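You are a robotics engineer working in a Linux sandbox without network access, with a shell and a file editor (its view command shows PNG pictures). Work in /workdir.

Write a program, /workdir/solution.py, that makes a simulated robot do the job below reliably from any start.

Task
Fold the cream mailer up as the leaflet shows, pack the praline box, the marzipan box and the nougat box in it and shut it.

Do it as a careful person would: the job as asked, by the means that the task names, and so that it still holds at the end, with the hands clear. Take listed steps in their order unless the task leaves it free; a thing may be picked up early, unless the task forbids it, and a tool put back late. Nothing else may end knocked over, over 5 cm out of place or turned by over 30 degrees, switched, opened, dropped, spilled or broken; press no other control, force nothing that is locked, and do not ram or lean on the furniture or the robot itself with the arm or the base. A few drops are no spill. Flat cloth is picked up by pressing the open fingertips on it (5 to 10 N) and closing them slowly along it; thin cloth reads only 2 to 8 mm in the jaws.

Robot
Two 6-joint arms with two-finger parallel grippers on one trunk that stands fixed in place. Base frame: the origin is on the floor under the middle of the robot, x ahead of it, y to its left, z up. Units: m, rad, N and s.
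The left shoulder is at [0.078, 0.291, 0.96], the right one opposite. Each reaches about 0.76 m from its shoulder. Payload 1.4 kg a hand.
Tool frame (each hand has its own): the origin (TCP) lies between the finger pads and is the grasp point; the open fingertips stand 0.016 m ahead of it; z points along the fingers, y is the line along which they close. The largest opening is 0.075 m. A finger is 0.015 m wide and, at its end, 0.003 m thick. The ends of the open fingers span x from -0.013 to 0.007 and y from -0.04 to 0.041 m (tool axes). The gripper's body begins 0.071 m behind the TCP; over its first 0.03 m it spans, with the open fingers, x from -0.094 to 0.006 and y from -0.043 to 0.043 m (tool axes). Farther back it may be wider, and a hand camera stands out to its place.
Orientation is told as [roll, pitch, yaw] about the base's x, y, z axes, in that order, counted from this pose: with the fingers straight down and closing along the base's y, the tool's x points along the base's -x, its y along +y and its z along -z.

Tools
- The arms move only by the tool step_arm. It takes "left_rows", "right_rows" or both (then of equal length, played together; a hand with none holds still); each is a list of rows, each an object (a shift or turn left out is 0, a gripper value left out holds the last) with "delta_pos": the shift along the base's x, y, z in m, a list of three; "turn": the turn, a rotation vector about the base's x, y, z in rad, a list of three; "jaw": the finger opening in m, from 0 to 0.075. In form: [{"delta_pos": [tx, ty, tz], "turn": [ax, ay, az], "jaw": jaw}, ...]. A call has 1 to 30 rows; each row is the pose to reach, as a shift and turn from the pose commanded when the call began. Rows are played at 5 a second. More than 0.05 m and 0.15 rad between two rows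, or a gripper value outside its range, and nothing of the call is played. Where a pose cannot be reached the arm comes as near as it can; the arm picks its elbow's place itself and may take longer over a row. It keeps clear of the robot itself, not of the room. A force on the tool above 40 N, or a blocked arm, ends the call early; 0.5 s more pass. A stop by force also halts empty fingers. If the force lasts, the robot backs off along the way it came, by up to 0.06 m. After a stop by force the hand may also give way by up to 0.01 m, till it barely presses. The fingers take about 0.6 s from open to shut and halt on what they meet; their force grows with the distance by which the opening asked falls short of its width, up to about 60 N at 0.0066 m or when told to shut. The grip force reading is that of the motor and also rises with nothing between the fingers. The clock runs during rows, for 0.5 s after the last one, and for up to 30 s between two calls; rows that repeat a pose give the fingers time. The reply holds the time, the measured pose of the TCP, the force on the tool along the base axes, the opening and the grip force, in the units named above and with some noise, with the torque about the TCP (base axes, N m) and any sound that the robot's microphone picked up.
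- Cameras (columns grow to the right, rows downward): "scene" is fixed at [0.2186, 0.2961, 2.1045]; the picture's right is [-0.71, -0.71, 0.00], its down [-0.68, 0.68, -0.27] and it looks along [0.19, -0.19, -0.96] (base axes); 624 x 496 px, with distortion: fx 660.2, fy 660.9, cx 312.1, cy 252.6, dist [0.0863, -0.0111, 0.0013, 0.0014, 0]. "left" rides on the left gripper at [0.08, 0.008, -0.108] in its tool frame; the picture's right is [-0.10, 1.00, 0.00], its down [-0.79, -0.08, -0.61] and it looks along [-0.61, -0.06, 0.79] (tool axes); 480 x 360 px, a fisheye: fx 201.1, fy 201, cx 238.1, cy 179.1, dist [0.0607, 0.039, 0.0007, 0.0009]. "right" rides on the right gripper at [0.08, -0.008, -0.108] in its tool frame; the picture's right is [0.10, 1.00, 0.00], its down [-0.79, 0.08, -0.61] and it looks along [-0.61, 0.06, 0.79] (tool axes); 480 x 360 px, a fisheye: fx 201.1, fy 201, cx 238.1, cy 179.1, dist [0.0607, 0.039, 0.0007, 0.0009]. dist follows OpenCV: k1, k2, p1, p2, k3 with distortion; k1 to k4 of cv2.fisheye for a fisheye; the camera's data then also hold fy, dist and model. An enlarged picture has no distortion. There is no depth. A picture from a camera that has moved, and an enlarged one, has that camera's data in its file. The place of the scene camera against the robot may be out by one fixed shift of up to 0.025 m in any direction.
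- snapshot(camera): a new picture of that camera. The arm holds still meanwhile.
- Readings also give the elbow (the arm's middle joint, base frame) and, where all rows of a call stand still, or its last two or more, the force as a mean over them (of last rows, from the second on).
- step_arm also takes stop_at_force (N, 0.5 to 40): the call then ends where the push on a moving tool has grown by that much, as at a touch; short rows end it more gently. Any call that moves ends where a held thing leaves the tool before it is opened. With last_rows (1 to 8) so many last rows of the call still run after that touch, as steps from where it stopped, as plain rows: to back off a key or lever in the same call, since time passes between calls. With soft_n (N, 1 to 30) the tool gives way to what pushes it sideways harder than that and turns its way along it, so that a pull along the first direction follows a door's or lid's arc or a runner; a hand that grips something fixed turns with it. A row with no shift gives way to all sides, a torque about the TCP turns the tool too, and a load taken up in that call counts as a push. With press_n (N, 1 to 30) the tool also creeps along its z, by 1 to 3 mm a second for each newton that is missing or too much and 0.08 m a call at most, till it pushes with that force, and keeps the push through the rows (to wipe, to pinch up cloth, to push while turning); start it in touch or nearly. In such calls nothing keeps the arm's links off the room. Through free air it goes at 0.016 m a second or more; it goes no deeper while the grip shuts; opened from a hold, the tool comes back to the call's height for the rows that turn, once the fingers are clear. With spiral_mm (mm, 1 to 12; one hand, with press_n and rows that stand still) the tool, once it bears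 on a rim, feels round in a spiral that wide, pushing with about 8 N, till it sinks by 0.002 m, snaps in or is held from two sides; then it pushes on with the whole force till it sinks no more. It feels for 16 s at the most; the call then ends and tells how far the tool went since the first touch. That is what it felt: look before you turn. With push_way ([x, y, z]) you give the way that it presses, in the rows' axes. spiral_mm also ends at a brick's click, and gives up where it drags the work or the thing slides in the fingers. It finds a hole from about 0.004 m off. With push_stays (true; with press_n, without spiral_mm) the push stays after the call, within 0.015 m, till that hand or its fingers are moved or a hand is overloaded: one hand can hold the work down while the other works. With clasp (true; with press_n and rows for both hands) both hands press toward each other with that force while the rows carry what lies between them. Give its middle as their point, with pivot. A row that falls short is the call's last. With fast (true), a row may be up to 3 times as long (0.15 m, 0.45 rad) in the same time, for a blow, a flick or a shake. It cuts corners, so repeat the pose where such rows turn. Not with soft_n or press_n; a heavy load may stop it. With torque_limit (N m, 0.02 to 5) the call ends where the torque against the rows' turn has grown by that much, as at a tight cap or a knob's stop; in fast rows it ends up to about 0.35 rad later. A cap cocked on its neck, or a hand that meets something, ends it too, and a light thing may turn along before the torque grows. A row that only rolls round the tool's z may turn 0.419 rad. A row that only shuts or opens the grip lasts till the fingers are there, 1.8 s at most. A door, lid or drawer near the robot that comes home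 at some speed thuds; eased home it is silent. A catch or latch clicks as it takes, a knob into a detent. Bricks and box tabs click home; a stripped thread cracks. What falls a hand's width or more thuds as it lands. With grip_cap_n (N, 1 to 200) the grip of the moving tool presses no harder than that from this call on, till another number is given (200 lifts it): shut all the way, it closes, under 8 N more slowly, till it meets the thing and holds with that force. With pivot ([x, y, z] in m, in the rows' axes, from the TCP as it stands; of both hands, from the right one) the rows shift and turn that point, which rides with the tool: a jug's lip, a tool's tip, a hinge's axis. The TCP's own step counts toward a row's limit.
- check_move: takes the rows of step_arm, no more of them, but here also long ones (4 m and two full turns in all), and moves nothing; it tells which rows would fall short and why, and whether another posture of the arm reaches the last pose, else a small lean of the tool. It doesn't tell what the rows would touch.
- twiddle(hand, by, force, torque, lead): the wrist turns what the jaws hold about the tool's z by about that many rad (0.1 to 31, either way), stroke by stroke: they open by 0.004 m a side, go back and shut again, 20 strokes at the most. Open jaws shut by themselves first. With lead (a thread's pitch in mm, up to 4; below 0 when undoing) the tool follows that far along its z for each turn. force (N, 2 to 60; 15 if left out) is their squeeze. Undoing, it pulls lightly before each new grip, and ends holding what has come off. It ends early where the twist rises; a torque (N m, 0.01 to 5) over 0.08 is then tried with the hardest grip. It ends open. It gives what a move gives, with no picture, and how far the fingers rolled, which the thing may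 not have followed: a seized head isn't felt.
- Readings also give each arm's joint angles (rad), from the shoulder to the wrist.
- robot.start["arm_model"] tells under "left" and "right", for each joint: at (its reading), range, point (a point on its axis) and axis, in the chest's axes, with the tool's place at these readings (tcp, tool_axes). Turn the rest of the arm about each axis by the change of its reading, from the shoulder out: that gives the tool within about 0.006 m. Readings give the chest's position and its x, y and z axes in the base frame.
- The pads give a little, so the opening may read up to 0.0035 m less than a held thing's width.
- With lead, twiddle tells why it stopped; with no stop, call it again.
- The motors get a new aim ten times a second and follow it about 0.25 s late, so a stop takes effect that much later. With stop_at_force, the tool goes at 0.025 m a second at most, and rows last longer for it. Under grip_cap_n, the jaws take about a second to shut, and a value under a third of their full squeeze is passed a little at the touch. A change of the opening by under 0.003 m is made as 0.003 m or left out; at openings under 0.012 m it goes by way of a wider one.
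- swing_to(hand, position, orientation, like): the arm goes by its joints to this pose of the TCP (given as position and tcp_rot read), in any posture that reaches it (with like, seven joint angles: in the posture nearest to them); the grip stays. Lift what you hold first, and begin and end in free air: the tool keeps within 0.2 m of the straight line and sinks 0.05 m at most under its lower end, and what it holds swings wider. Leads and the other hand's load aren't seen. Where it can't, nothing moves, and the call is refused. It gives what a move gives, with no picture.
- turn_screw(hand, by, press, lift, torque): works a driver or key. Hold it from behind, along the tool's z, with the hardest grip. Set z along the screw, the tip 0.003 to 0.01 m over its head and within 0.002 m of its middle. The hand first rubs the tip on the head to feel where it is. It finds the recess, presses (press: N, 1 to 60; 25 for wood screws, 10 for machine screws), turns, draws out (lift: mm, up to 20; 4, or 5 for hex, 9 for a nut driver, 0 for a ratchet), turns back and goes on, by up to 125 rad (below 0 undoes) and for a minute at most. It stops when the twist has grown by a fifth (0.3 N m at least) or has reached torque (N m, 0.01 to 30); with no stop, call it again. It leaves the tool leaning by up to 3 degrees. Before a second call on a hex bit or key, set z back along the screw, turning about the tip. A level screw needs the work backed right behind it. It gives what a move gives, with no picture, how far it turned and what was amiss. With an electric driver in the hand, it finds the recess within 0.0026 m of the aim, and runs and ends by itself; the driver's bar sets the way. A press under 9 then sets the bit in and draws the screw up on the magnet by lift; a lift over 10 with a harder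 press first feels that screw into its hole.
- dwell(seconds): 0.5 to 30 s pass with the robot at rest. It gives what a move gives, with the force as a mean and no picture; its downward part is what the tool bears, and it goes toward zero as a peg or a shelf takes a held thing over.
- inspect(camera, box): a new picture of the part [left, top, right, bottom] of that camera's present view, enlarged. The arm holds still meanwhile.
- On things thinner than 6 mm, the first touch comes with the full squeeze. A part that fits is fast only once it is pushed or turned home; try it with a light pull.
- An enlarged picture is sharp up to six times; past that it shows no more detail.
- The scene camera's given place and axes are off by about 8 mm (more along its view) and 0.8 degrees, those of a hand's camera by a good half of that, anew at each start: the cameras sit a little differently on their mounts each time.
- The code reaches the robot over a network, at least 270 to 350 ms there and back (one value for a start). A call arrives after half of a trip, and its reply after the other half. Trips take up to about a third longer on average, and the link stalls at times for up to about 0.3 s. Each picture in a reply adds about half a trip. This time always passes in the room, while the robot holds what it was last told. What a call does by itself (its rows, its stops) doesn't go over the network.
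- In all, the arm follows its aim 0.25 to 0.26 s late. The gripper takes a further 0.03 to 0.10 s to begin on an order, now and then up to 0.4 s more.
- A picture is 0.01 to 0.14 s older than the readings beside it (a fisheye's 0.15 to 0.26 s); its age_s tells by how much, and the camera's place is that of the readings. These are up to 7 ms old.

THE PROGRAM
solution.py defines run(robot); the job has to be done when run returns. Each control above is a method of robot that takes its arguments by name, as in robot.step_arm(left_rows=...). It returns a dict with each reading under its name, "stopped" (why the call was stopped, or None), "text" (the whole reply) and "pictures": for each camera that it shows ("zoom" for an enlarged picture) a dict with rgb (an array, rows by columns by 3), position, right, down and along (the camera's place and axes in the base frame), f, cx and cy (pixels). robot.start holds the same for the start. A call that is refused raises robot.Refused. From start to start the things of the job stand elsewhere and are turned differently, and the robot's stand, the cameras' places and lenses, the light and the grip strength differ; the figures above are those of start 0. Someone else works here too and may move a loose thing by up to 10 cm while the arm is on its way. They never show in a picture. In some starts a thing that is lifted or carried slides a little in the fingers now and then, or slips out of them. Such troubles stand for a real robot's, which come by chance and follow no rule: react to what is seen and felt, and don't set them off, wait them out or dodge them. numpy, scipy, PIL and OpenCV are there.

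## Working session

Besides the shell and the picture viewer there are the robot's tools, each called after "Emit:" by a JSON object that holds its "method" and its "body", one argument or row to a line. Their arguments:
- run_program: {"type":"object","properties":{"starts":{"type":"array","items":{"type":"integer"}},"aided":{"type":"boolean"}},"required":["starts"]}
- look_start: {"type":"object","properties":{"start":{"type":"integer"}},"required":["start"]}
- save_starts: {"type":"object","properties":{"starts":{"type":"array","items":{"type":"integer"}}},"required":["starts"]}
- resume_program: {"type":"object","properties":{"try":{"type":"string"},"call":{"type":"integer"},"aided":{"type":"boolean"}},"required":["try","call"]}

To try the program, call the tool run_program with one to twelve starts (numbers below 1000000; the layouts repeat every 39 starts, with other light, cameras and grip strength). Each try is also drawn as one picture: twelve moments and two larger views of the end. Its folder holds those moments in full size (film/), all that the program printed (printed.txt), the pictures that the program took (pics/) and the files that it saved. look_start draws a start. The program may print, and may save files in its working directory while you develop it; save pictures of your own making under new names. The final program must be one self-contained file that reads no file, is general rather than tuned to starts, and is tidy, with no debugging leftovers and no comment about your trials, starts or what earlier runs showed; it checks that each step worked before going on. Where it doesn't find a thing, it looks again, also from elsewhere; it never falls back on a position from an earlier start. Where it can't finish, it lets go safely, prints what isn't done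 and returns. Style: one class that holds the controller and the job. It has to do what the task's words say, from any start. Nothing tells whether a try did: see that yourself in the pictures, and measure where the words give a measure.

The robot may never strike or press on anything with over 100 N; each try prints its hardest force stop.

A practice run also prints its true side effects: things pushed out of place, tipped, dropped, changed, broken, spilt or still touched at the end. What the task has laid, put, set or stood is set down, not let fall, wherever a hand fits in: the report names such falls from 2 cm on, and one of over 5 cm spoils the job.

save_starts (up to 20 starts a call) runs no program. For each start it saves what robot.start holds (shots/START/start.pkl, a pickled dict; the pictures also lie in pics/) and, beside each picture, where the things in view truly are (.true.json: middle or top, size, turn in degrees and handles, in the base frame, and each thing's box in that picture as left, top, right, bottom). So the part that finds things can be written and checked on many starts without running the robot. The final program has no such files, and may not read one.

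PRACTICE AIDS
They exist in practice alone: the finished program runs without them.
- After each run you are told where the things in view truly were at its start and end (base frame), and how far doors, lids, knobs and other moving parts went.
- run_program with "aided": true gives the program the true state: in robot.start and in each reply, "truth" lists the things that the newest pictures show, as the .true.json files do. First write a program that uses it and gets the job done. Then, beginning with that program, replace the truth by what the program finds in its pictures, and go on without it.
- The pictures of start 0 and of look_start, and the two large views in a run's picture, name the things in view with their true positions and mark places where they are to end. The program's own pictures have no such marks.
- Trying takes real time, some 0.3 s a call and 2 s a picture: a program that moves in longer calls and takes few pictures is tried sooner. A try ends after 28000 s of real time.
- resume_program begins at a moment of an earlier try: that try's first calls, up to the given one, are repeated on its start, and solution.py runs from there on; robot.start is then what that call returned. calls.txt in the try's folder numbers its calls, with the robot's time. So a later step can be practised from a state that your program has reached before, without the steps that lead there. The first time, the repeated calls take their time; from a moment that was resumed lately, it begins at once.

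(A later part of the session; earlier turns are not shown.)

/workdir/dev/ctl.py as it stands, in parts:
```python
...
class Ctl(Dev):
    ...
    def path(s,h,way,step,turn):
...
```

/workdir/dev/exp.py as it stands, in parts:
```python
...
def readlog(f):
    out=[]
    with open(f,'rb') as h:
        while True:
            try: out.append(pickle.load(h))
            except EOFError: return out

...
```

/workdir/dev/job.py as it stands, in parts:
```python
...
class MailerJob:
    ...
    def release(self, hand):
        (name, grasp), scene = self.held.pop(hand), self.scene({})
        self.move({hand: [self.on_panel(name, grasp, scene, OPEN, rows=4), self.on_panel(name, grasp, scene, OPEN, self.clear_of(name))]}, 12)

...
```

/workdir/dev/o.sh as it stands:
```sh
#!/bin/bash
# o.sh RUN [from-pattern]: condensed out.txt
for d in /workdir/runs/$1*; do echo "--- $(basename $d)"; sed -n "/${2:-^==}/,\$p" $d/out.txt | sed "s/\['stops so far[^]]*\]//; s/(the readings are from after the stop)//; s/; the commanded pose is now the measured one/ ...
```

Emit:
{"method": "run_program", "body": {
  "starts": [12,0,19],
  "aided": true
}}

```text
start 12: the program ran to its end; ended at 768 s after 247 calls; force stops 0; side effects: none; picture: runs/058_start12/film.png
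truly, at the start (base frame, m): cream mailer middle [0.421, 0.167, 0.721], turned -84.0 degrees; praline box middle [0.623, -0.085, 0.739], turned -102.0 degrees; cream mailer inside top [0.425, 0.168, 0.723], turned -84.0 degrees; marzipan box middle [0.607, -0.161, 0.738], turned -102.0 degrees; nougat box middle [0.59, -0.237, 0.738], turned -102.0 degrees; cream mailer front wall middle [0.336, 0.158, 0.721], turned to 0.0 degrees (shut 90.0, open 0.0); cream mailer right front ear middle [0.348, 0.05, 0.721], turned to -0.0 degrees (shut 90.0, open 0.0); cream mailer right outer wall middle [0.433, 0.048, 0.721], turned to -0.0 degrees (shut 90.0, open 0.0); cream mailer left front ear middle [0.326, 0.267, 0.721], turned to -0.0 degrees (shut 90.0, open 0.0); cream mailer right wall top middle [0.437, 0.013, 0.721], turned to 0.0 degrees (shut 90.0, open 0.0); cream mailer right inner wall middle [0.441, -0.021, 0.721], turned to 0.0 degrees (shut 90.0, open 0.0); cream mailer left outer wall middle [0.408, 0.287, 0.721], turned to -0.0 degrees (shut 90.0, open 0.0); cream mailer back wall middle [0.506, 0.176, 0.721], turned to -0.0 degrees (shut 90.0, open 0.0); cream mailer right back ear middle [0.516, 0.068, 0.721], turned to 0.0 degrees (shut 90.0, open 0.0); cream mailer left wall top middle [0.405, 0.321, 0.721], turned to 0.0 degrees (shut 90.0, open 0.0); cream mailer left back ear middle [0.493, 0.284, 0.721], turned to 0.0 degrees (shut 90.0, open 0.0)
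truly, at the end (base frame, m): cream mailer middle [0.428, 0.156, 0.722], turned -89.0 degrees; praline box middle [0.623, -0.085, 0.739], turned -102.0 degrees; cream mailer inside top [0.432, 0.156, 0.723], turned -89.0 degrees; marzipan box middle [0.607, -0.161, 0.738], turned -102.0 degrees; nougat box middle [0.59, -0.237, 0.738], turned -102.0 degrees; cream mailer right lid wing middle [0.535, 0.069, 0.829], turned to 59.2 degrees (shut 90.0, open 0.0); cream mailer left lid wing middle [0.546, 0.258, 0.814], turned to 0.0 degrees (shut 90.0, open 0.0); cream mailer right front ear middle [0.384, 0.07, 0.759], turned to 87.9 degrees (shut 90.0, open 0.0); cream mailer right back ear middle [0.475, 0.066, 0.759], turned to 73.8 degrees (shut 90.0, open 0.0); cream mailer left front ear middle [0.359, 0.264, 0.749], turned to 1.3 degrees (shut 90.0, open 0.0); cream mailer left back ear middle [0.495, 0.266, 0.747], turned to -6.4 degrees (shut 90.0, open 0.0); cream mailer left inner wall middle [0.425, 0.345, 0.723], turned to 0.1 degrees (shut 90.0, open 0.0); cream mailer left wall top middle [0.425, 0.311, 0.722], turned to 0.6 degrees (shut 90.0, open 0.0); cream mailer right wall top middle [0.43, 0.002, 0.722], turned to 0.3 degrees (shut 90.0, open 0.0); cream mailer right inner wall middle [0.43, -0.033, 0.722], turned to 0.1 degrees (shut 90.0, open 0.0); cream mailer right outer wall middle [0.429, 0.036, 0.722], turned to -0.0 degrees (shut 90.0, open 0.0)
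truly, parts that move: cream mailer front wall turns from 90 (shut) to 0 (open) degrees: 0 at the start, 0 to 116.1 on the way, 64.7 at the end; cream mailer right front ear turns from 90 (shut) to 0 (open) degrees: -0 at the start, -0 to 158.3 on the way, 87.9 at the end; cream mailer right outer wall turns from 90 (shut) to 0 (open) degrees: -0 at the start, -0.1 to 0.8 on the way, -0 at the end; cream mailer left front ear turns from 90 (shut) to 0 (open) degrees: -0 at the start, -0 to 1.8 on the way, 1.3 at the end; cream mailer right wall top turns from 90 (shut) to 0 (open) degrees: 0 at the start, 0 to 0.3 on the way, 0.3 at the end; cream mailer right inner wall turns from 90 (shut) to 0 (open) degrees: 0 at the start, 0 to 0.1 on the way, 0.1 at the end; cream mailer left outer wall turns from 90 (shut) to 0 (open) degrees: -0 at the start, -0 to 3.7 on the way, 0.4 at the end; cream mailer back wall turns from 90 (shut) to 0 (open) degrees: -0 at the start, -0 to 143.4 on the way, 64.2 at the end

start 0: the program ran to its end; ended at 288 s after 101 calls; force stops 0; side effects: none; picture: runs/058_start0/film.png
truly, at the start (base frame, m): cream mailer middle [0.488, 0.235, 0.721], turned -97.0 degrees; praline box middle [0.468, -0.24, 0.739], turned 34.0 degrees; cream mailer inside top [0.492, 0.234, 0.723], turned -97.0 degrees; marzipan box middle [0.532, -0.196, 0.738], turned 34.0 degrees; nougat box middle [0.597, -0.153, 0.738], turned 34.0 degrees; cream mailer right front ear middle [0.391, 0.138, 0.721], turned to -0.0 degrees (shut 90.0, open 0.0); cream mailer front wall middle [0.404, 0.246, 0.721], turned to 0.0 degrees (shut 90.0, open 0.0); cream mailer right outer wall middle [0.473, 0.116, 0.721], turned to -0.0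 degrees (shut 90.0, open 0.0); cream mailer right wall top middle [0.468, 0.081, 0.721], turned to 0.0 degrees (shut 90.0, open 0.0); cream mailer right inner wall middle [0.464, 0.047, 0.721], turned to 0.0 degrees (shut 90.0, open 0.0); cream mailer left front ear middle [0.419, 0.353, 0.721], turned to -0.0 degrees (shut 90.0, open 0.0); cream mailer right back ear middle [0.558, 0.116, 0.721], turned to 0.0 degrees (shut 90.0, open 0.0); cream mailer left outer wall middle [0.504, 0.354, 0.721], turned to -0.0 degrees (shut 90.0, open 0.0); cream mailer back wall middle [0.573, 0.224, 0.721], turned to -0.0 degrees (shut 90.0, open 0.0); cream mailer left wall top middle [0.508, 0.388, 0.721], turned to 0.0 degrees (shut 90.0, open 0.0); treats board middle [0.532, -0.196, 0.725], turned 34.0 degrees
truly, at the end (base frame, m): cream mailer middle [0.39, 0.197, 0.722], turned -107.0 degrees; praline box middle [0.468, -0.24, 0.739], turned 34.0 degrees; cream mailer inside top [0.394, 0.196, 0.723], turned -107.0 degrees; marzipan box middle [0.532, -0.196, 0.738], turned 34.0 degrees; nougat box middle [0.597, -0.153, 0.738], turned 34.0 degrees; cream mailer left front ear middle [0.341, 0.326, 0.722], turned to 0.0 degrees (shut 90.0, open 0.0); cream mailer left wall top middle [0.435, 0.346, 0.722], turned to -0.0 degrees (shut 90.0, open 0.0); cream mailer left outer wall middle [0.425, 0.312, 0.722], turned to 0.0 degrees (shut 90.0, open 0.0); cream mailer left inner wall middle [0.445, 0.378, 0.722], turned to 0.0 degrees (shut 90.0, open 0.0); cream mailer right wall top middle [0.346, 0.049, 0.722], turned to -0.3 degrees (shut 90.0, open 0.0); cream mailer right inner wall middle [0.336, 0.016, 0.722], turned to 0.3 degrees (shut 90.0, open 0.0);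 cream mailer right outer wall middle [0.356, 0.082, 0.722], turned to 0.0 degrees (shut 90.0, open 0.0); cream mailer right back ear middle [0.439, 0.069, 0.722], turned to 0.1 degrees (shut 90.0, open 0.0); cream mailer left back ear middle [0.502, 0.277, 0.722], turned to 0.0 degrees (shut 90.0, open 0.0); cream mailer front wall middle [0.309, 0.222, 0.722], turned to 0.1 degrees (shut 90.0, open 0.0); cream mailer right front ear middle [0.278, 0.117, 0.722], turned to 0.0 degrees (shut 90.0, open 0.0)
truly, parts that move: cream mailer right front ear turns from 90 (shut) to 0 (open) degrees: -0 at the start, -0 to -0 on the way, 0 at the end; cream mailer front wall turns from 90 (shut) to 0 (open) degrees: 0 at the start, 0 to 0.1 on the way, 0.1 at the end; cream mailer right outer wall turns from 90 (shut) to 0 (open) degrees: -0 at the start, -0 to -0 on the way, 0 at the end; cream mailer right wall top turns from 90 (shut) to 0 (open) degrees: 0 at the start, -0.3 to 0.1 on the way, -0.3 at the end; cream mailer right inner wall turns from 90 (shut) to 0 (open) degrees: 0 at the start, 0 to 0.3 on the way, 0.3 at the end; cream mailer left front ear turns from 90 (shut) to 0 (open) degrees: -0 at the start, -0 to -0 on the way, 0 at the end; cream mailer right back ear turns from 90 (shut) to 0 (open) degrees: 0 at the start, 0 to 0.1 on the way, 0.1 at the end; cream mailer left outer wall turns from 90 (shut) to 0 (open) degrees: -0 at the start, -0 to -0 on the way, 0 at the end

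start 19: the program ran to its end; ended at 648 s after 216 calls; force stops 0; side effects: none; picture: runs/058_start19/film.png
truly, at the start (base frame, m): cream mailer middle [0.438, 0.0, 0.721], turned -62.0 degrees; praline box middle [0.552, -0.409, 0.739], turned 108.0 degrees; cream mailer inside top [0.442, 0.002, 0.723], turned -62.0 degrees; marzipan box middle [0.528, -0.335, 0.738], turned 108.0 degrees; nougat box middle [0.503, -0.26, 0.738], turned 108.0 degrees; cream mailer left front ear middle [0.312, 0.056, 0.721], turned to -0.0 degrees (shut 90.0, open 0.0); cream mailer left outer wall middle [0.381, 0.106, 0.721], turned to -0.0 degrees (shut 90.0, open 0.0); cream mailer left wall top middle [0.365, 0.137, 0.721], turned to 0.0 degrees (shut 90.0, open 0.0); cream mailer front wall middle [0.363, -0.04, 0.721], turned to 0.0 degrees (shut 90.0, open 0.0); cream mailer left inner wall middle [0.348, 0.167, 0.721], turned to 0.0 degrees (shut 90.0, open 0.0); cream mailer left back ear middle [0.461, 0.136, 0.721], turned to 0.0 degrees (shut 90.0, open 0.0); cream mailer right front ear middle [0.416, -0.135, 0.721], turned to -0.0 degrees (shut 90.0, open 0.0); cream mailer back wall middle [0.514, 0.041, 0.721], turned to -0.0 degrees (shut 90.0, open 0.0); cream mailer right outer wall middle [0.495, -0.105, 0.721], turned to -0.0 degrees (shut 90.0, open 0.0); cream mailer left lid wing middle [0.54, 0.169, 0.721], turned to 0.0 degrees (shut 90.0, open 0.0); cream mailer right wall top middle [0.512, -0.136, 0.721], turned to 0.0 degrees (shut 90.0, open 0.0)
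truly, at the end (base frame, m): cream mailer middle [0.434, 0.211, 0.721], turned -94.0 degrees; praline box middle [0.552, -0.409, 0.739], turned 108.0 degrees; cream mailer inside top [0.438, 0.211, 0.723], turned -94.0 degrees; marzipan box middle [0.528, -0.335, 0.738], turned 108.0 degrees; nougat box middle [0.503, -0.26, 0.738], turned 108.0 degrees; cream mailer right lid wing middle [0.52, 0.105, 0.827], turned to -2.7 degrees (shut 90.0, open 0.0); cream mailer right inner wall middle [0.425, 0.084, 0.782], turned to 64.7 degrees (shut 90.0, open 0.0); cream mailer left lid wing middle [0.535, 0.304, 0.827], turned to -4.7 degrees (shut 90.0, open 0.0); cream mailer left front ear middle [0.374, 0.325, 0.748], turned to 0.0 degrees (shut 90.0, open 0.0); cream mailer right wall top middle [0.423, 0.067, 0.755], turned to 35.4 degrees (shut 90.0, open 0.0); cream mailer right front ear middle [0.381, 0.129, 0.759], turned to 86.3 degrees (shut 90.0, open 0.0); cream mailer tuck flap middle [0.569, 0.201, 0.895], turned to -0.3 degrees (shut 90.0, open 0.0); cream mailer right back ear middle [0.463, 0.122, 0.755], turned to 84.6 degrees (shut 90.0, open 0.0); cream mailer right outer wall middle [0.425, 0.096, 0.737], turned to 28.5 degrees (shut 90.0, open 0.0); cream mailer lid middle [0.526, 0.205, 0.828], turned to -23.7 degrees (shut 90.0, open 0.0); cream mailer left inner wall middle [0.448, 0.4, 0.722], turned to 0.1 degrees (shut 90.0, open 0.0)
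truly, parts that move: cream mailer left front ear turns from 90 (shut) to 0 (open) degrees: -0 at the start, -0.4 to 0.2 on the way, 0 at the end; cream mailer left outer wall turns from 90 (shut) to 0 (open) degrees: -0 at the start, -0 to 3.4 on the way, 0.1 at the end; cream mailer left wall top turns from 90 (shut) to 0 (open) degrees: 0 at the start, -0.1 to 3.9 on the way, 1 at the end; cream mailer front wall turns from 90 (shut) to 0 (open) degrees: 0 at the start, 0 to 111.2 on the way, 61.8 at the end; cream mailer left inner wall turns from 90 (shut) to 0 (open) degrees: 0 at the start, 0 to 0.1 on the way, 0.1 at the end; cream mailer left back ear turns from 90 (shut) to 0 (open) degrees: 0 at the start, -39.2 to 0 on the way, -19.3 at the end; cream mailer right front ear turns from 90 (shut) to 0 (open) degrees: -0 at the start, -0 to 161.7 on the way, 86.3 at the end; cream mailer back wall turns from 90 (shut) to 0 (open) degrees: -0 at the start, -0 to 149.7 on the way, 81 at the end
```

```bash
cd /workdir; dev/o.sh 058
```

```text
--- 058_start0
== #41 93s raising the wing
#50 rl fit98 390,198,-107 e-11,-1,1
wing [ 17. -32.4 93.1] [ 16.5 -52.7 83.4] hold [-50. 181. 4.] 15.620499351813347
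#54 r fit95 390,198,-107 e-12,-1,0
Setback in raising the wing: stopped in row 4 (right hand): the arm was blocked (hand on something outside).
#67 lr fit98 390,198,-107 e-11,-0,1
== #67 179s raising the wing
wing [ 17. -32.4 93.1] [ 16.5 -52.7 83.4] hold [-50. 181. 4.] 15.620499351813299
#71 r fit99 390,198,-107 e-11,-1,0
Setback in raising the wing: stopped in row 4 (right hand): the arm was blocked (hand on something outside).
#84 lr fit97 390,197,-107 e-11,0,1
== #84 233s raising the wing
wing [ 17. -32.4 93.1] [ 16.5 -52.7 83.4] hold [-50. 181. 4.] 15.620499351813299
#88 r fit99 390,197,-107 e-11,-1,0
Setback in raising the wing: stopped in row 4 (right hand): the arm was blocked (hand on something outside).
#101 lr fit97 390,197,-107 e-10,0,1
LEFT raising the wing
--- 058_start12
== #41 90s raising the wing
#50 lr fit94 373,193,-103 e-5,2,-0
wing [ 17. -32.4 93.1] [ 16.5 -52.7 83.4] hold [-50. 181. 4.] 10.000000000000012
#54 r fit98 373,193,-103 e-3,0,-0
#61 peak 85 160s r=82,177,58 e=-34,-4,16 r=6 F=-6.1,1.4,-5.8 w=29 | 373,194,-103 RLW=82
#64 r fit94 373,194,-103 e-4,1,-0 RLW32-2
#68 peak 92 175s r=74,185,52 e=-3,4,8 r=1 F=-1.8,0.1,-0.8 w=32 | 373,194,-103 RLW=95
#74 lr fit93 373,194,-103 e-5,3,-0 RLW49-3
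== #74 193s raising the back wall
back 162.0 [109.4 196.6 0. ] [-1. -0.1 0. ] [ -0. -34. 4.]
#78 r fit93 375,194,-103 e-5,-0,-0 RLW49+2
Setback in raising the back wall: the right hand cannot reach [0.5 0. 0.8] [0.4 1.6 0.2 1. 0.9 0.7].
#90 lr fit92 375,194,-103 e-6,3,-0 RLW49-2
== #90 245s raising the back wall
back 159.45454545454544 [113.1 183.6 0. ] [-1. -0.1 0. ] [ 0. -42. 4.]
#95 r fit86 378,193,-103 e-6,-0,-0 RLW49-1
#102 peak 159,-59,-14,-68,-68 291s r=111,-9,106 e=-1,-1,15 r=4 F=-7.2,0.8,-16.1 w=2 | 374,197,-102 BW=142 RBE=-14 L=-39 RLW=-14
#103 peak 159,-59,-14,-68,-68 294s r=111,-10,105 e=-1,-2,15 r=4 F=-7.4,1.0,-16.2 w=2 | 374,197,-102 BW=143 RBE=-17 L=-39 RLW=-15
#104 peak 159,-59,-14,-68,-68 297s r=111,-10,105 e=-1,-2,14 r=4 F=-6.9,1.0,-15.9 w=2 | 374,197,-102 BW=143 RBE=-18 L=-40 RLW=-15
#111 l fit73 408,201,-90 e-5,1,-0 BW78+7 RBE-8-4 LBE-8-12 L-19-11
crease [420. 200. -92.] 67.5 [-40. -82. 4.] [-38.3 -33.3 86.2]
#115 peak 68 347s r=116,-108,187 e=-1,-2,-3 r=1 F=4.4,-3.7,2.2 w=2 | 376,195,-94 tilt59 FW=58 BW=87 RBE=-8 LBE=-8 L=-18 RLW=-3
#122 lr fit85 408,194,-87 e-4,3,0 FW23-1? BW79+2? RBE-8-1 LBE-8-1 L-19-3
== #122 369s raising the front wall
front [0.3 1. 0. ] 76 112 hold [64. -8. 4.] [ 53.3 -32.3 78.2]
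#126 l fit79 410,195,-87 e-4,2,-0 FW23-0 BW79-0 RBE-8-2 LBE-8+0? L-19-1
#128 peak 76 395s l=-31,-74,49 e=-1,-7,-2 r=1 F=0.1,3.7,-0.1 w=32 | 413,195,-89 FW=66 BW=79 RBE=-8 LBE=-8? L=-19 RLW=3
#133 peak 414s l=-31,-28,44 e=-1,6,4 r=2 F=0.4,-0.9,-6.2 w=2 | 416,196,-88 FW=116 BW=76 RBE=-8 LBE=-8 L=-19 RLW=3?
#140 lr fit83 414,198,-88 e-4,3,1 FW63-3? BW76+1? RBE-8-1 LBE-8-1 L-19-2
== #140 431s folding the right side
#143 l fit72 414,198,-88 e-6,2,1 FW63+4 BW76+0 RBE-8-2 LBE-8-1? L-19-1
#152 lr fit83 416,141,-89 e-4,3,-0 FW65-0? BW75+1? RBE-8-2 LBE-8-1 L-19-1
side [412. 144. -89.1] (-5, -15) [ -51.3 -103.9 0. ] [0.7 0.7 0. ]
#154 l fit70 416,141,-89 e-4,1,-0 FW65+0 BW75-1 RBE-8-1? LBE-8-1 L-19+1
#160 r fit91 417,141,-89 e-4,3,-0 FW88+0 BW75+0 RBE-8-0? LBE-8-2 L-19-1
#162 r fit69 417,141,-89 e-8,8,-0 FW88-0 BW75-0 RBE-8-1? LBE-8-1 L-19+0?
#168 peak 156 526s r=47,-33,36 e=-2,3,0 r=1 F=0.9,-1.3,0.3 w=0 | 417,141,-89 FW=88 RFE=158 BW=75 RBE=-8 LBE=-8 L=-19? RLW=3?
#171 r fit63 417,141,-90 e-6,4,1 FW88-1 RFE88-8? BW75-0 RBE-8-0 LBE-8-1 L-19+0?
#179 peak 156 555s r=75,68,45 e=25,26,6 r=6 F=-9.6,-1.2,-11.2 w=0 | 420,151,-86 FW=88 RFE=88 BW=79 RBE=77 LBE=-8? L=-14 RLW=105
#182 r fit77 418,150,-88 e-6,4,1 FW89+0 RFE88-7 BW82-1 RBE43-1? LBE-8-1 L-22+1 RLW59-61
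Setback in folding the right side: the right back ear does not stay in.
#190 lr fit66 422,150,-89 e-4,4,0 FW65+16? RFE88-7 BW80+0? RBE43-2 LBE-8-1 L-21-1 RLW59-61
== #190 581s folding the right side
side [417.5 154.4 -88.8] (-5, -15) [ -26.2 -106. 0. ] [0.8 0.6 0. ]
#192 l fit51 422,150,-89 e-3,2,-0 FW65+18 RFE88-7 BW80-0 RBE43-3? LBE-8-0 L-21+0 RLW59-61
Setback in folding the right side: the left hand does not have the front.
#202 lr fit72 421,150,-89 e-4,3,0 FW58+23? RFE88-7 BW80+0? RBE43-2 LBE-8-1 L-21-1 RLW59-61
== #202 612s folding the right side
side [417.4 153.3 -88.7] (-5, -15) [ -26.2 -106. 0. ] [0.8 0.6 0. ]
#204 l fit51 421,150,-89 e-4,2,0 FW58+13 RFE88-7 BW80-1 RBE43-3? LBE-8-1 L-21+1 RLW59-61
#212 r fit78 428,151,-89 e-4,2,0 FW86+0 RFE88-6 BW77-0 RBE43-2 LBE-8-1 L-21+0 RLW59-61?
#214 r fit59 428,151,-89 e-5,5,-0 FW86-1 RFE88-8 BW77-1 RBE43-3 LBE-8-1 L-21-3? RLW59-61
#219 peak 156 657s r=51,44,38 e=1,2,-0 r=0 F=-0.4,0.5,-0.2 w=0 | 428,151,-89 FW=87 RFE=88 BW=63 RBE=154 LBE=-8? L=-21 RLW=59
#222 r fit77 428,151,-89 e-3,2,-0 FW87+0 RFE88-5 BW64+1 RBE69-3 LBE-8-1 L-21-1 RLW59-61?
#229 peak 90,88,72 693s r=77,-8,18 e=14,-3,-6 r=3 F=-0.3,0.4,-1.1 w=35 | 426,155,-88 FW=87 RFE=88 BW=66 RBE=69 LBE=-6? L=-21? RLW=59
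#235 peak 712s r=125,-34,3 e=44,-26,-64 r=12 F=1.2,-0.7,-4.8 w=0 | 426,155,-88 FW=87 RFE=88 BW=63 RBE=74 LBE=-6 L=-21? RLW=59?
#238 r fit75 426,154,-88 e-3,2,-0 FW87+0 RFE88-5 BW63+0 RBE74-7 LBE-6-2 L-21-1 RLW59-61?
#243 lr fit73 428,156,-89 e-4,4,-0 FW65+18? RFE88-7 BW64+1? RBE74-3 LBE-6-1 L-21-1? RLW59-61
== #243 733s raising the back wall
Setback in raising the back wall: the hands find no place where they can work on the mailer.
#247 lr fit77 428,156,-89 e-5,4,0 FW65+1? RFE88-3 BW64+0? RBE74-3 LBE-6-1 L-21-0? RLW59-61
LEFT raising the back wall
--- 058_start19
== #47 100s raising the wing
#56 lr fit88 344,157,-98 e-8,3,0
wing [ 17.2 -24.1 95.5] [ 17. -34. 92.5] hold [-50. 181. 4.] 10.000000000000012
#60 r fit95 344,157,-98 e-8,4,0
#69 r fit85 344,158,-98 e-7,3,0 RLW28-1
#71 peak 92 180s r=77,182,48 e=-1,1,4 r=0 F=-2.3,0.6,-2.0 w=33 | 344,158,-98 RLW=93
#77 lr fit87 344,158,-98 e-7,3,0 RLW48-4
== #77 198s raising the back wall
back 162.0 [109.4 196.6 0. ] [-1. -0.1 0. ] [-30. -34. 4.]
#81 r fit84 347,158,-98 e-9,2,0 RLW48-0
#86 peak 162,-62,-15,-75,-75 241s r=109,-16,112 e=1,-4,12 r=3 F=-6.3,1.2,-15.9 w=2 | 343,157,-99 LBE=-28 BW=147 L=-45 RBE=-28 RLW=-18
#87 peak 162,-62,-15,-75,-75 244s r=109,-16,112 e=1,-4,11 r=3 F=-6.3,1.3,-15.9 w=2 | 343,157,-99 LBE=-31 BW=148 L=-46 RBE=-31 RLW=-18
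#88 peak 162,-62,-15,-75,-75 247s r=109,-16,111 e=1,-4,11 r=3 F=-6.2,1.3,-16.0 w=2 | 343,158,-99 LBE=-34 BW=148 L=-46 RBE=-34 RLW=-18
#95 l fit78 417,197,-93 e-7,2,1 LBE-21-5 BW82+5 L-23-7 RBE-21-2
crease [420. 200. -92.] 75.0 [-40. -72. 4.] [-37.3 -48.6 79. ]
#99 peak 75 297s r=109,-137,185 e=1,3,-3 r=1 F=2.3,-4.3,2.1 w=2 ['the left forearm leant on something, up to 4 N'] | 381,196,-95 tilt67 FW=67 LBE=-21 BW=90 L=-22 RBE=-21 RLW=-4
#106 lr fit89 417,200,-92 e-8,3,0 FW27-1? LBE-21-0 BW83+1? LLW-5+5 L-24-2 RBE-21+0
== #106 319s raising the front wall
front [0.4 0.9 0. ] 76 112 hold [64. -8. 4.] [ 38.3 -33.3 86.2]
#110 l fit83 418,201,-92 e-6,3,-0 FW27-0 LBE-21+1? BW83+0 LLW-5+5? L-24-0 RBE-21+1
#112 peak 76 344s l=-30,-71,50 e=-0,-4,-0 r=1 F=-0.3,2.7,0.6 w=33 | 419,201,-93 FW=71 LBE=-21? BW=83 LLW=-5? L=-24? RBE=-21 RLW=-3
#117 peak 363s l=-30,-36,46 e=-0,1,4 r=1 F=0.0,-0.4,-5.6 w=2 | 420,201,-93 FW=111 LBE=-21 BW=83 LLW=-5 L=-23 RBE=-21? RLW=-3?
#123 lr fit81 426,203,-92 e-8,4,1 FW60-0? LBE-21-0 BW82+0? LLW-5+5 L-23-1 RBE-21+0
== #123 378s folding the right side
side [418.4 206.8 -91.4] (-5, -22) [ -43.3 -101.8 0. ] [0.6 0.8 0. ]
#125 l fit78 426,203,-92 e-9,1,1 FW60+1 LBE-21+0 BW82-0 LLW-5+5 L-23+0 RBE-21+0?
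#130 r fit85 425,204,-91 e-6,1,-0 FW87+1 LBE-21-1 BW82-0 LLW-5+5 L-24-1 RBE-21+0?
#132 r fit66 425,204,-91 e-9,7,-0 FW87-0 LBE-21-1 BW82-1 LLW-5+5? L-24+0? RBE-21-0?
#137 peak 156 425s r=50,-36,33 e=1,-1,-2 r=1 F=-0.5,-0.6,-0.5 w=0 | 426,204,-91 FW=88 LBE=-21 RFE=162 BW=82 LLW=-5? L=-24? RBE=-21 RLW=-3?
#140 r fit74 426,204,-91 e-6,4,1 FW88-1 LBE-21-1 RFE86-7? BW82-1 LLW-5+5? L-24+1? RBE-21+1
#146 peak 156 455s r=53,41,37 e=3,4,-1 r=1 F=-0.4,0.5,-0.4 w=0 | 426,204,-91 FW=88 LBE=-21? RFE=86 BW=74 LLW=-5? L=-24 RBE=156 RLW=-3
#149 r fit86 426,204,-91 e-5,2,0 FW88+1 LBE-21-1 RFE86-2 BW74+0 LLW-5+5 L-24-1 RBE85-2
#159 peak 90,88,72 496s r=59,-2,34 e=-5,3,11 r=1 F=0.8,0.9,-4.6 w=35 | 426,206,-91 FW=88 LBE=-19? RFE=89 BW=78 ROW=88 LLW=-5? RWT=66 RIW=83 L=-24? RBE=89 RLW=-3
#165 peak 514s r=81,-14,62 e=-0,-6,-4 r=1 F=1.1,0.4,-17.7 w=0 | 426,206,-91 FW=88 LBE=-19? RFE=86 BW=81 ROW=53 LLW=-5? RWT=40 RIW=77 L=-24 RBE=96 RLW=-3
#168 r fit86 426,206,-91 e-5,2,0 FW88+1 LBE-19-1 RFE86-1 BW81-0 ROW51-1? LLW-5+5 RWT36-13? RIW65+12 L-24-0 RBE85-2?
#173 lr fit67 430,208,-93 e-6,2,0 FW62+18? LBE-19+0? RFE86-2 BW81+0? ROW51-1 LLW-5+5 RWT36-18 RIW65+17 L-24-1 RBE85+2
== #173 535s folding the right side
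side [423.8 210.4 -92.6] (-15, -22) [ -43.3 -101.8 0. ] [0.6 0.8 0. ]
#175 l fit71 430,208,-93 e-5,2,0 FW62+20 LBE-19+2 RFE86-0 BW81+1 ROW51-2? LLW-5+5 RWT36-20? RIW65+18 L-24-0 RBE85+2?
Setback in folding the right side: the left hand does not have the front.
#185 lr fit73 428,209,-92 e-6,2,-0 FW56+20? LBE-19-0? RFE86+1 BW80+1? ROW51-0 LLW-5+5 RWT36-23 RIW65+21 L-24-3 RBE85+3
== #185 563s folding the right side
side [421.7 210.9 -92.1] (-5, -22) [ -43.3 -101.8 0. ] [0.6 0.8 0. ]
#187 l fit62 428,209,-92 e-7,1,-0 FW56+8 LBE-19-1 RFE86+0 BW80+0 ROW51+0? LLW-5+5 RWT36-23? RIW65+21 L-24+0 RBE85+4?
#192 r fit84 429,209,-92 e-8,4,0 FW88+1 LBE-19-0 RFE86-0 BW78-0 ROW50+1? LLW-5+5? RWT36-25? RIW65+22 L-24-0 RBE85+4
#194 r fit84 429,209,-92 e-9,4,0 FW88+1 LBE-19-0 RFE86+0 BW78+0 ROW50+0? LLW-5+5? RWT36-25? RIW65+23 L-24-1 RBE85+4
#202 peak 90,88,72 608s r=65,-7,67 e=2,-2,44 r=2 F=-2.8,3.7,-11.3 w=36 | 429,209,-92 FW=88 LBE=-19? RFE=86 BW=80 ROW=55 LLW=-5? RWT=43 RIW=72 L=-24? RBE=80 RLW=-3
#208 peak 627s r=92,-12,48 e=11,-4,-19 r=3 F=1.0,-0.6,-16.2 w=0 | 429,209,-92 FW=90 LBE=-19? RFE=87 BW=81 ROW=15 LLW=-5? RWT=42 RIW=86 L=-24? RBE=85 RLW=-3
#211 r fit83 429,209,-92 e-5,2,0 FW88+1 LBE-19+0 RFE86+0 BW81-0 ROW28+3? LLW-5+5 RWT35-29? RIW65+24? L-24-0 RBE85+3
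#216 lr fit66 434,211,-94 e-6,3,0 FW62+18? LBE-19+0? RFE86-3 BW81+0? ROW28+2 LLW-5+5 RWT35-29 RIW65+24 L-24-1 RBE85+2
LEFT folding the right side
```

```bash
cd /workdir
python3 - <<'E'
import sys; sys.path.insert(0,'/workdir/dev')
from exp import *
for run,a,b in (('044_start12',160,190),('047_start12',205,236),('058_start19',149,165),('058_start12',222,230)):
    L=readlog(f'runs/{run}/log.pkl'); last=None; print(run)
    for e in L:
        if a<=e['call']<=b and e['name']=='step_arm':
            T=e['T']; o=' '.join(f"{k}{T['cream mailer '+n]['now']:.0f}" for k,n in (('F','front wall'),('B','back wall'),('fe','right front ear'),('be','right back ear'),('o','right outer wall'),('t','right wall top'),('i','right inner wall')) if 'cream mailer '+n in T and abs(T['cream mailer '+n]['now'])>2)+f" tilt{T['cream mailer']['tilt']}"*(T['cream mailer']['tilt']>0)
            if o!=last: print('  ',e['call'],o,end=' |')
            last=o
    print()
E
python3 dev/log.py 058_start12 223 229 lr n | cut -c1-150;  python3 dev/log.py 058_start19 150 162 lr n | cut -c1-150; python3 dev/log.py 058_start0 54 57 r q n | cut -c1-150
```

```text
044_start12
   160 F88 B86 fe-10 be-38 |   163 F88 B86 fe18 be-38 |   164 F88 B86 fe74 be-38 |   165 F88 B86 fe115 be-38 |   166 F88 B86 fe149 be-38 |   167 F88 B86 fe157 be-38 |   168 F88 B86 fe86 be-38 |   173 F88 B86 fe86 be-35 |   174 F88 B86 fe86 be-8 |   175 F88 B86 fe86 be43 |   176 F88 B85 fe86 be85 |   177 F88 B80 fe86 be132 |   178 F88 B80 fe86 be159 |   179 F88 B80 fe86 be158 |   181 F88 B80 fe86 be90 |   185 F90 B82 fe86 be90 tilt9 |   189 F90 B82 fe86 be90 o3 tilt9 |   190 F88 B82 fe86 be90 o14 t7 i6 |
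047_start12
   219 F88 B83 fe90 be90 o90 t71 i108 |   221 F88 B83 fe90 be90 o90 t79 i100 |   224 F88 B88 fe90 be90 o90 t80 i99 |   226 F88 B88 fe90 be90 o90 t82 i98 |   227 F88 B88 fe90 be90 o90 t94 i86 |   230 F88 B88 fe90 be90 o90 t93 i86 |
058_start19
   150 F88 B78 fe86 be85 tilt7 |   156 F88 B78 fe86 be85 o3 tilt7 |   157 F88 B78 fe86 be85 o12 t7 i6 |   158 F88 B78 fe90 be90 o90 t25 i14 |   159 F88 B78 fe89 be89 o88 t66 i83 |   160 F88 B80 fe86 be85 o59 t38 i69 |   161 F88 B80 fe86 be85 o57 t38 i69 |   162 F88 B80 fe86 be85 o51 t36 i65 |   163 F88 B80 fe86 be85 o50 t38 i72 |   164 F88 B80 fe86 be85 o50 t38 i73 |   165 F88 B81 fe86 be96 o53 t40 i77 |
058_start12
   223 F86 B66 fe88 be69 tilt3 |   227 F87 B66 fe88 be69 |   230 F87 B63 fe88 be74 |
223  l=-36,-60,61 e=-1,4,-3 F=-1,-1,-1 ft=-3,2,-4 w=2 r=153,-25,243 e=0,1,1 F=2,-0,2 ft=1,-1,2 w=75  
224  l=-37,-60,61 e=-1,4,-3 F=-0,-1,-2 ft=-2,1,-2 w=2 r=248,-5,62 e=1,-0,-1 F=-0,-0,-1 ft=-1,0,-2 w=0  
225  l=-37,-60,61 e=-2,4,-3 F=-0,-1,-2 ft=-2,2,-3 w=2 r=229,-5,39 e=1,-0,-1 F=-3,2,-2 ft=-1,1,-1 w=0  
226  l=-37,-60,61 e=-2,4,-3 F=-0,-1,-2 ft=-1,2,-3 w=2 r=200,-5,37 e=-0,0,-0 F=-3,1,-2 ft=-1,2,-2 w=0  
227  l=-30,-61,55 e=-4,3,1 F=3,0,-10 ft=6,1,-10 w=2 r=200,-2,34 e=-1,3,2 F=-1,1,-1 ft=0,2,-2 w=0  
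228  l=-29,-61,54 e=-4,3,1 F=3,0,-10 ft=4,-1,-9 w=2 r=60,-9,102 e=-1,-4,-4 F=-2,1,-2 ft=-5,4,-1 w=50  
229  l=-29,-61,54 e=-4,3,1 F=3,0,-10 ft=5,-0,-9 w=2 r=77,-8,18 e=14,-3,-6 F=-0,0,-2 ft=-4,3,0 w=35  
150  l=-50,-59,59 e=1,-1,2 F=1,1,-5 ft=-3,2,-5 w=2 r=156,-20,246 e=1,3,2 F=2,-0,2 ft=-0,0,2 w=75  
151  l=-50,-59,59 e=1,-0,2 F=1,1,-5 ft=-3,2,-6 w=2 r=249,-8,60 e=1,-3,-4 F=0,-0,-0 ft=0,0,-1 w=0  
152  l=-51,-59,59 e=0,-0,2 F=1,1,-5 ft=-3,3,-5 w=2 r=227,-3,41 e=-1,2,1 F=-3,2,-3 ft=-1,1,-1 w=0  
153  l=-51,-59,59 e=0,-0,2 F=1,1,-5 ft=-3,2,-6 w=2 r=227,-3,40 e=-1,2,1 F=-2,1,-2 ft=-1,1,-2 w=0  
154  l=-51,-59,59 e=0,-0,2 F=1,1,-5 ft=-4,2,-6 w=2 r=227,-3,40 e=-1,2,0 F=-2,0,-2 ft=-0,-0,-2 w=0  
155  l=-51,-59,59 e=0,-0,2 F=1,1,-5 ft=-3,0,-6 w=2 r=228,-6,37 e=1,-1,-2 F=-2,0,-1 ft=-0,0,-0 w=0  
156  l=-52,-59,58 e=-1,-0,2 F=1,1,-5 ft=-2,2,-5 w=2 r=205,-8,35 e=4,-3,-1 F=-5,2,-4 ft=-2,3,-2 w=0  
157  l=-46,-59,48 e=-4,0,-1 F=1,-0,-8 ft=5,-2,-7 w=2 r=202,-3,32 e=1,2,0 F=-3,1,-2 ft=-1,2,-0 w=0  
158  l=-46,-59,48 e=-4,0,-1 F=1,-0,-7 ft=4,-1,-6 w=2 r=59,-5,109 e=-3,0,4 F=-3,1,-3 ft=-1,-1,-1 w=50  
159  l=-45,-59,48 e=-3,0,-1 F=1,-0,-7 ft=3,-1,-6 w=2 r=59,-2,34 e=-5,3,11 F=1,0,-4 ft=-4,3,-3 w=35  
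160  l=-45,-59,48 e=-3,0,-1 F=1,-0,-7 ft=3,-1,-6 w=2 r=84,-29,83 e=2,1,-1 F=0,-1,3 ft=9,-6,0 w=28  
161  l=-45,-59,48 e=-3,0,-1 F=1,-0,-7 ft=2,-0,-8 w=2 r=84,-28,84 e=2,2,-1 F=-0,-1,3 ft=-1,1,1 w=28  
162  l=-45,-59,48 e=-3,0,-1 F=1,-0,-7 ft=3,-1,-8 w=2 r=80,-8,106 e=-1,-0,-1 F=-0,0,-1 ft=-3,5,-0 w=0  
55  r=129,177,3 e=-4,-5,3 F=-8,1,-6 ft=-11,3,-5 w=29 q=63,121,89,66,170,92 d=34,23,-4,-119,-69,34  
56  r=135,176,9 e=4,-5,-6 F=-7,-0,4 ft=1,-1,0 w=28 q=63,120,88,71,172,91 d=35,-51,-27,-148,-87,46 STOP 
57  r=120,177,11 e=-1,1,0 F=0,-0,0 ft=1,-1,1 w=28 q=63,120,89,69,172,91 d=1,4,-9,12,3,1  
```

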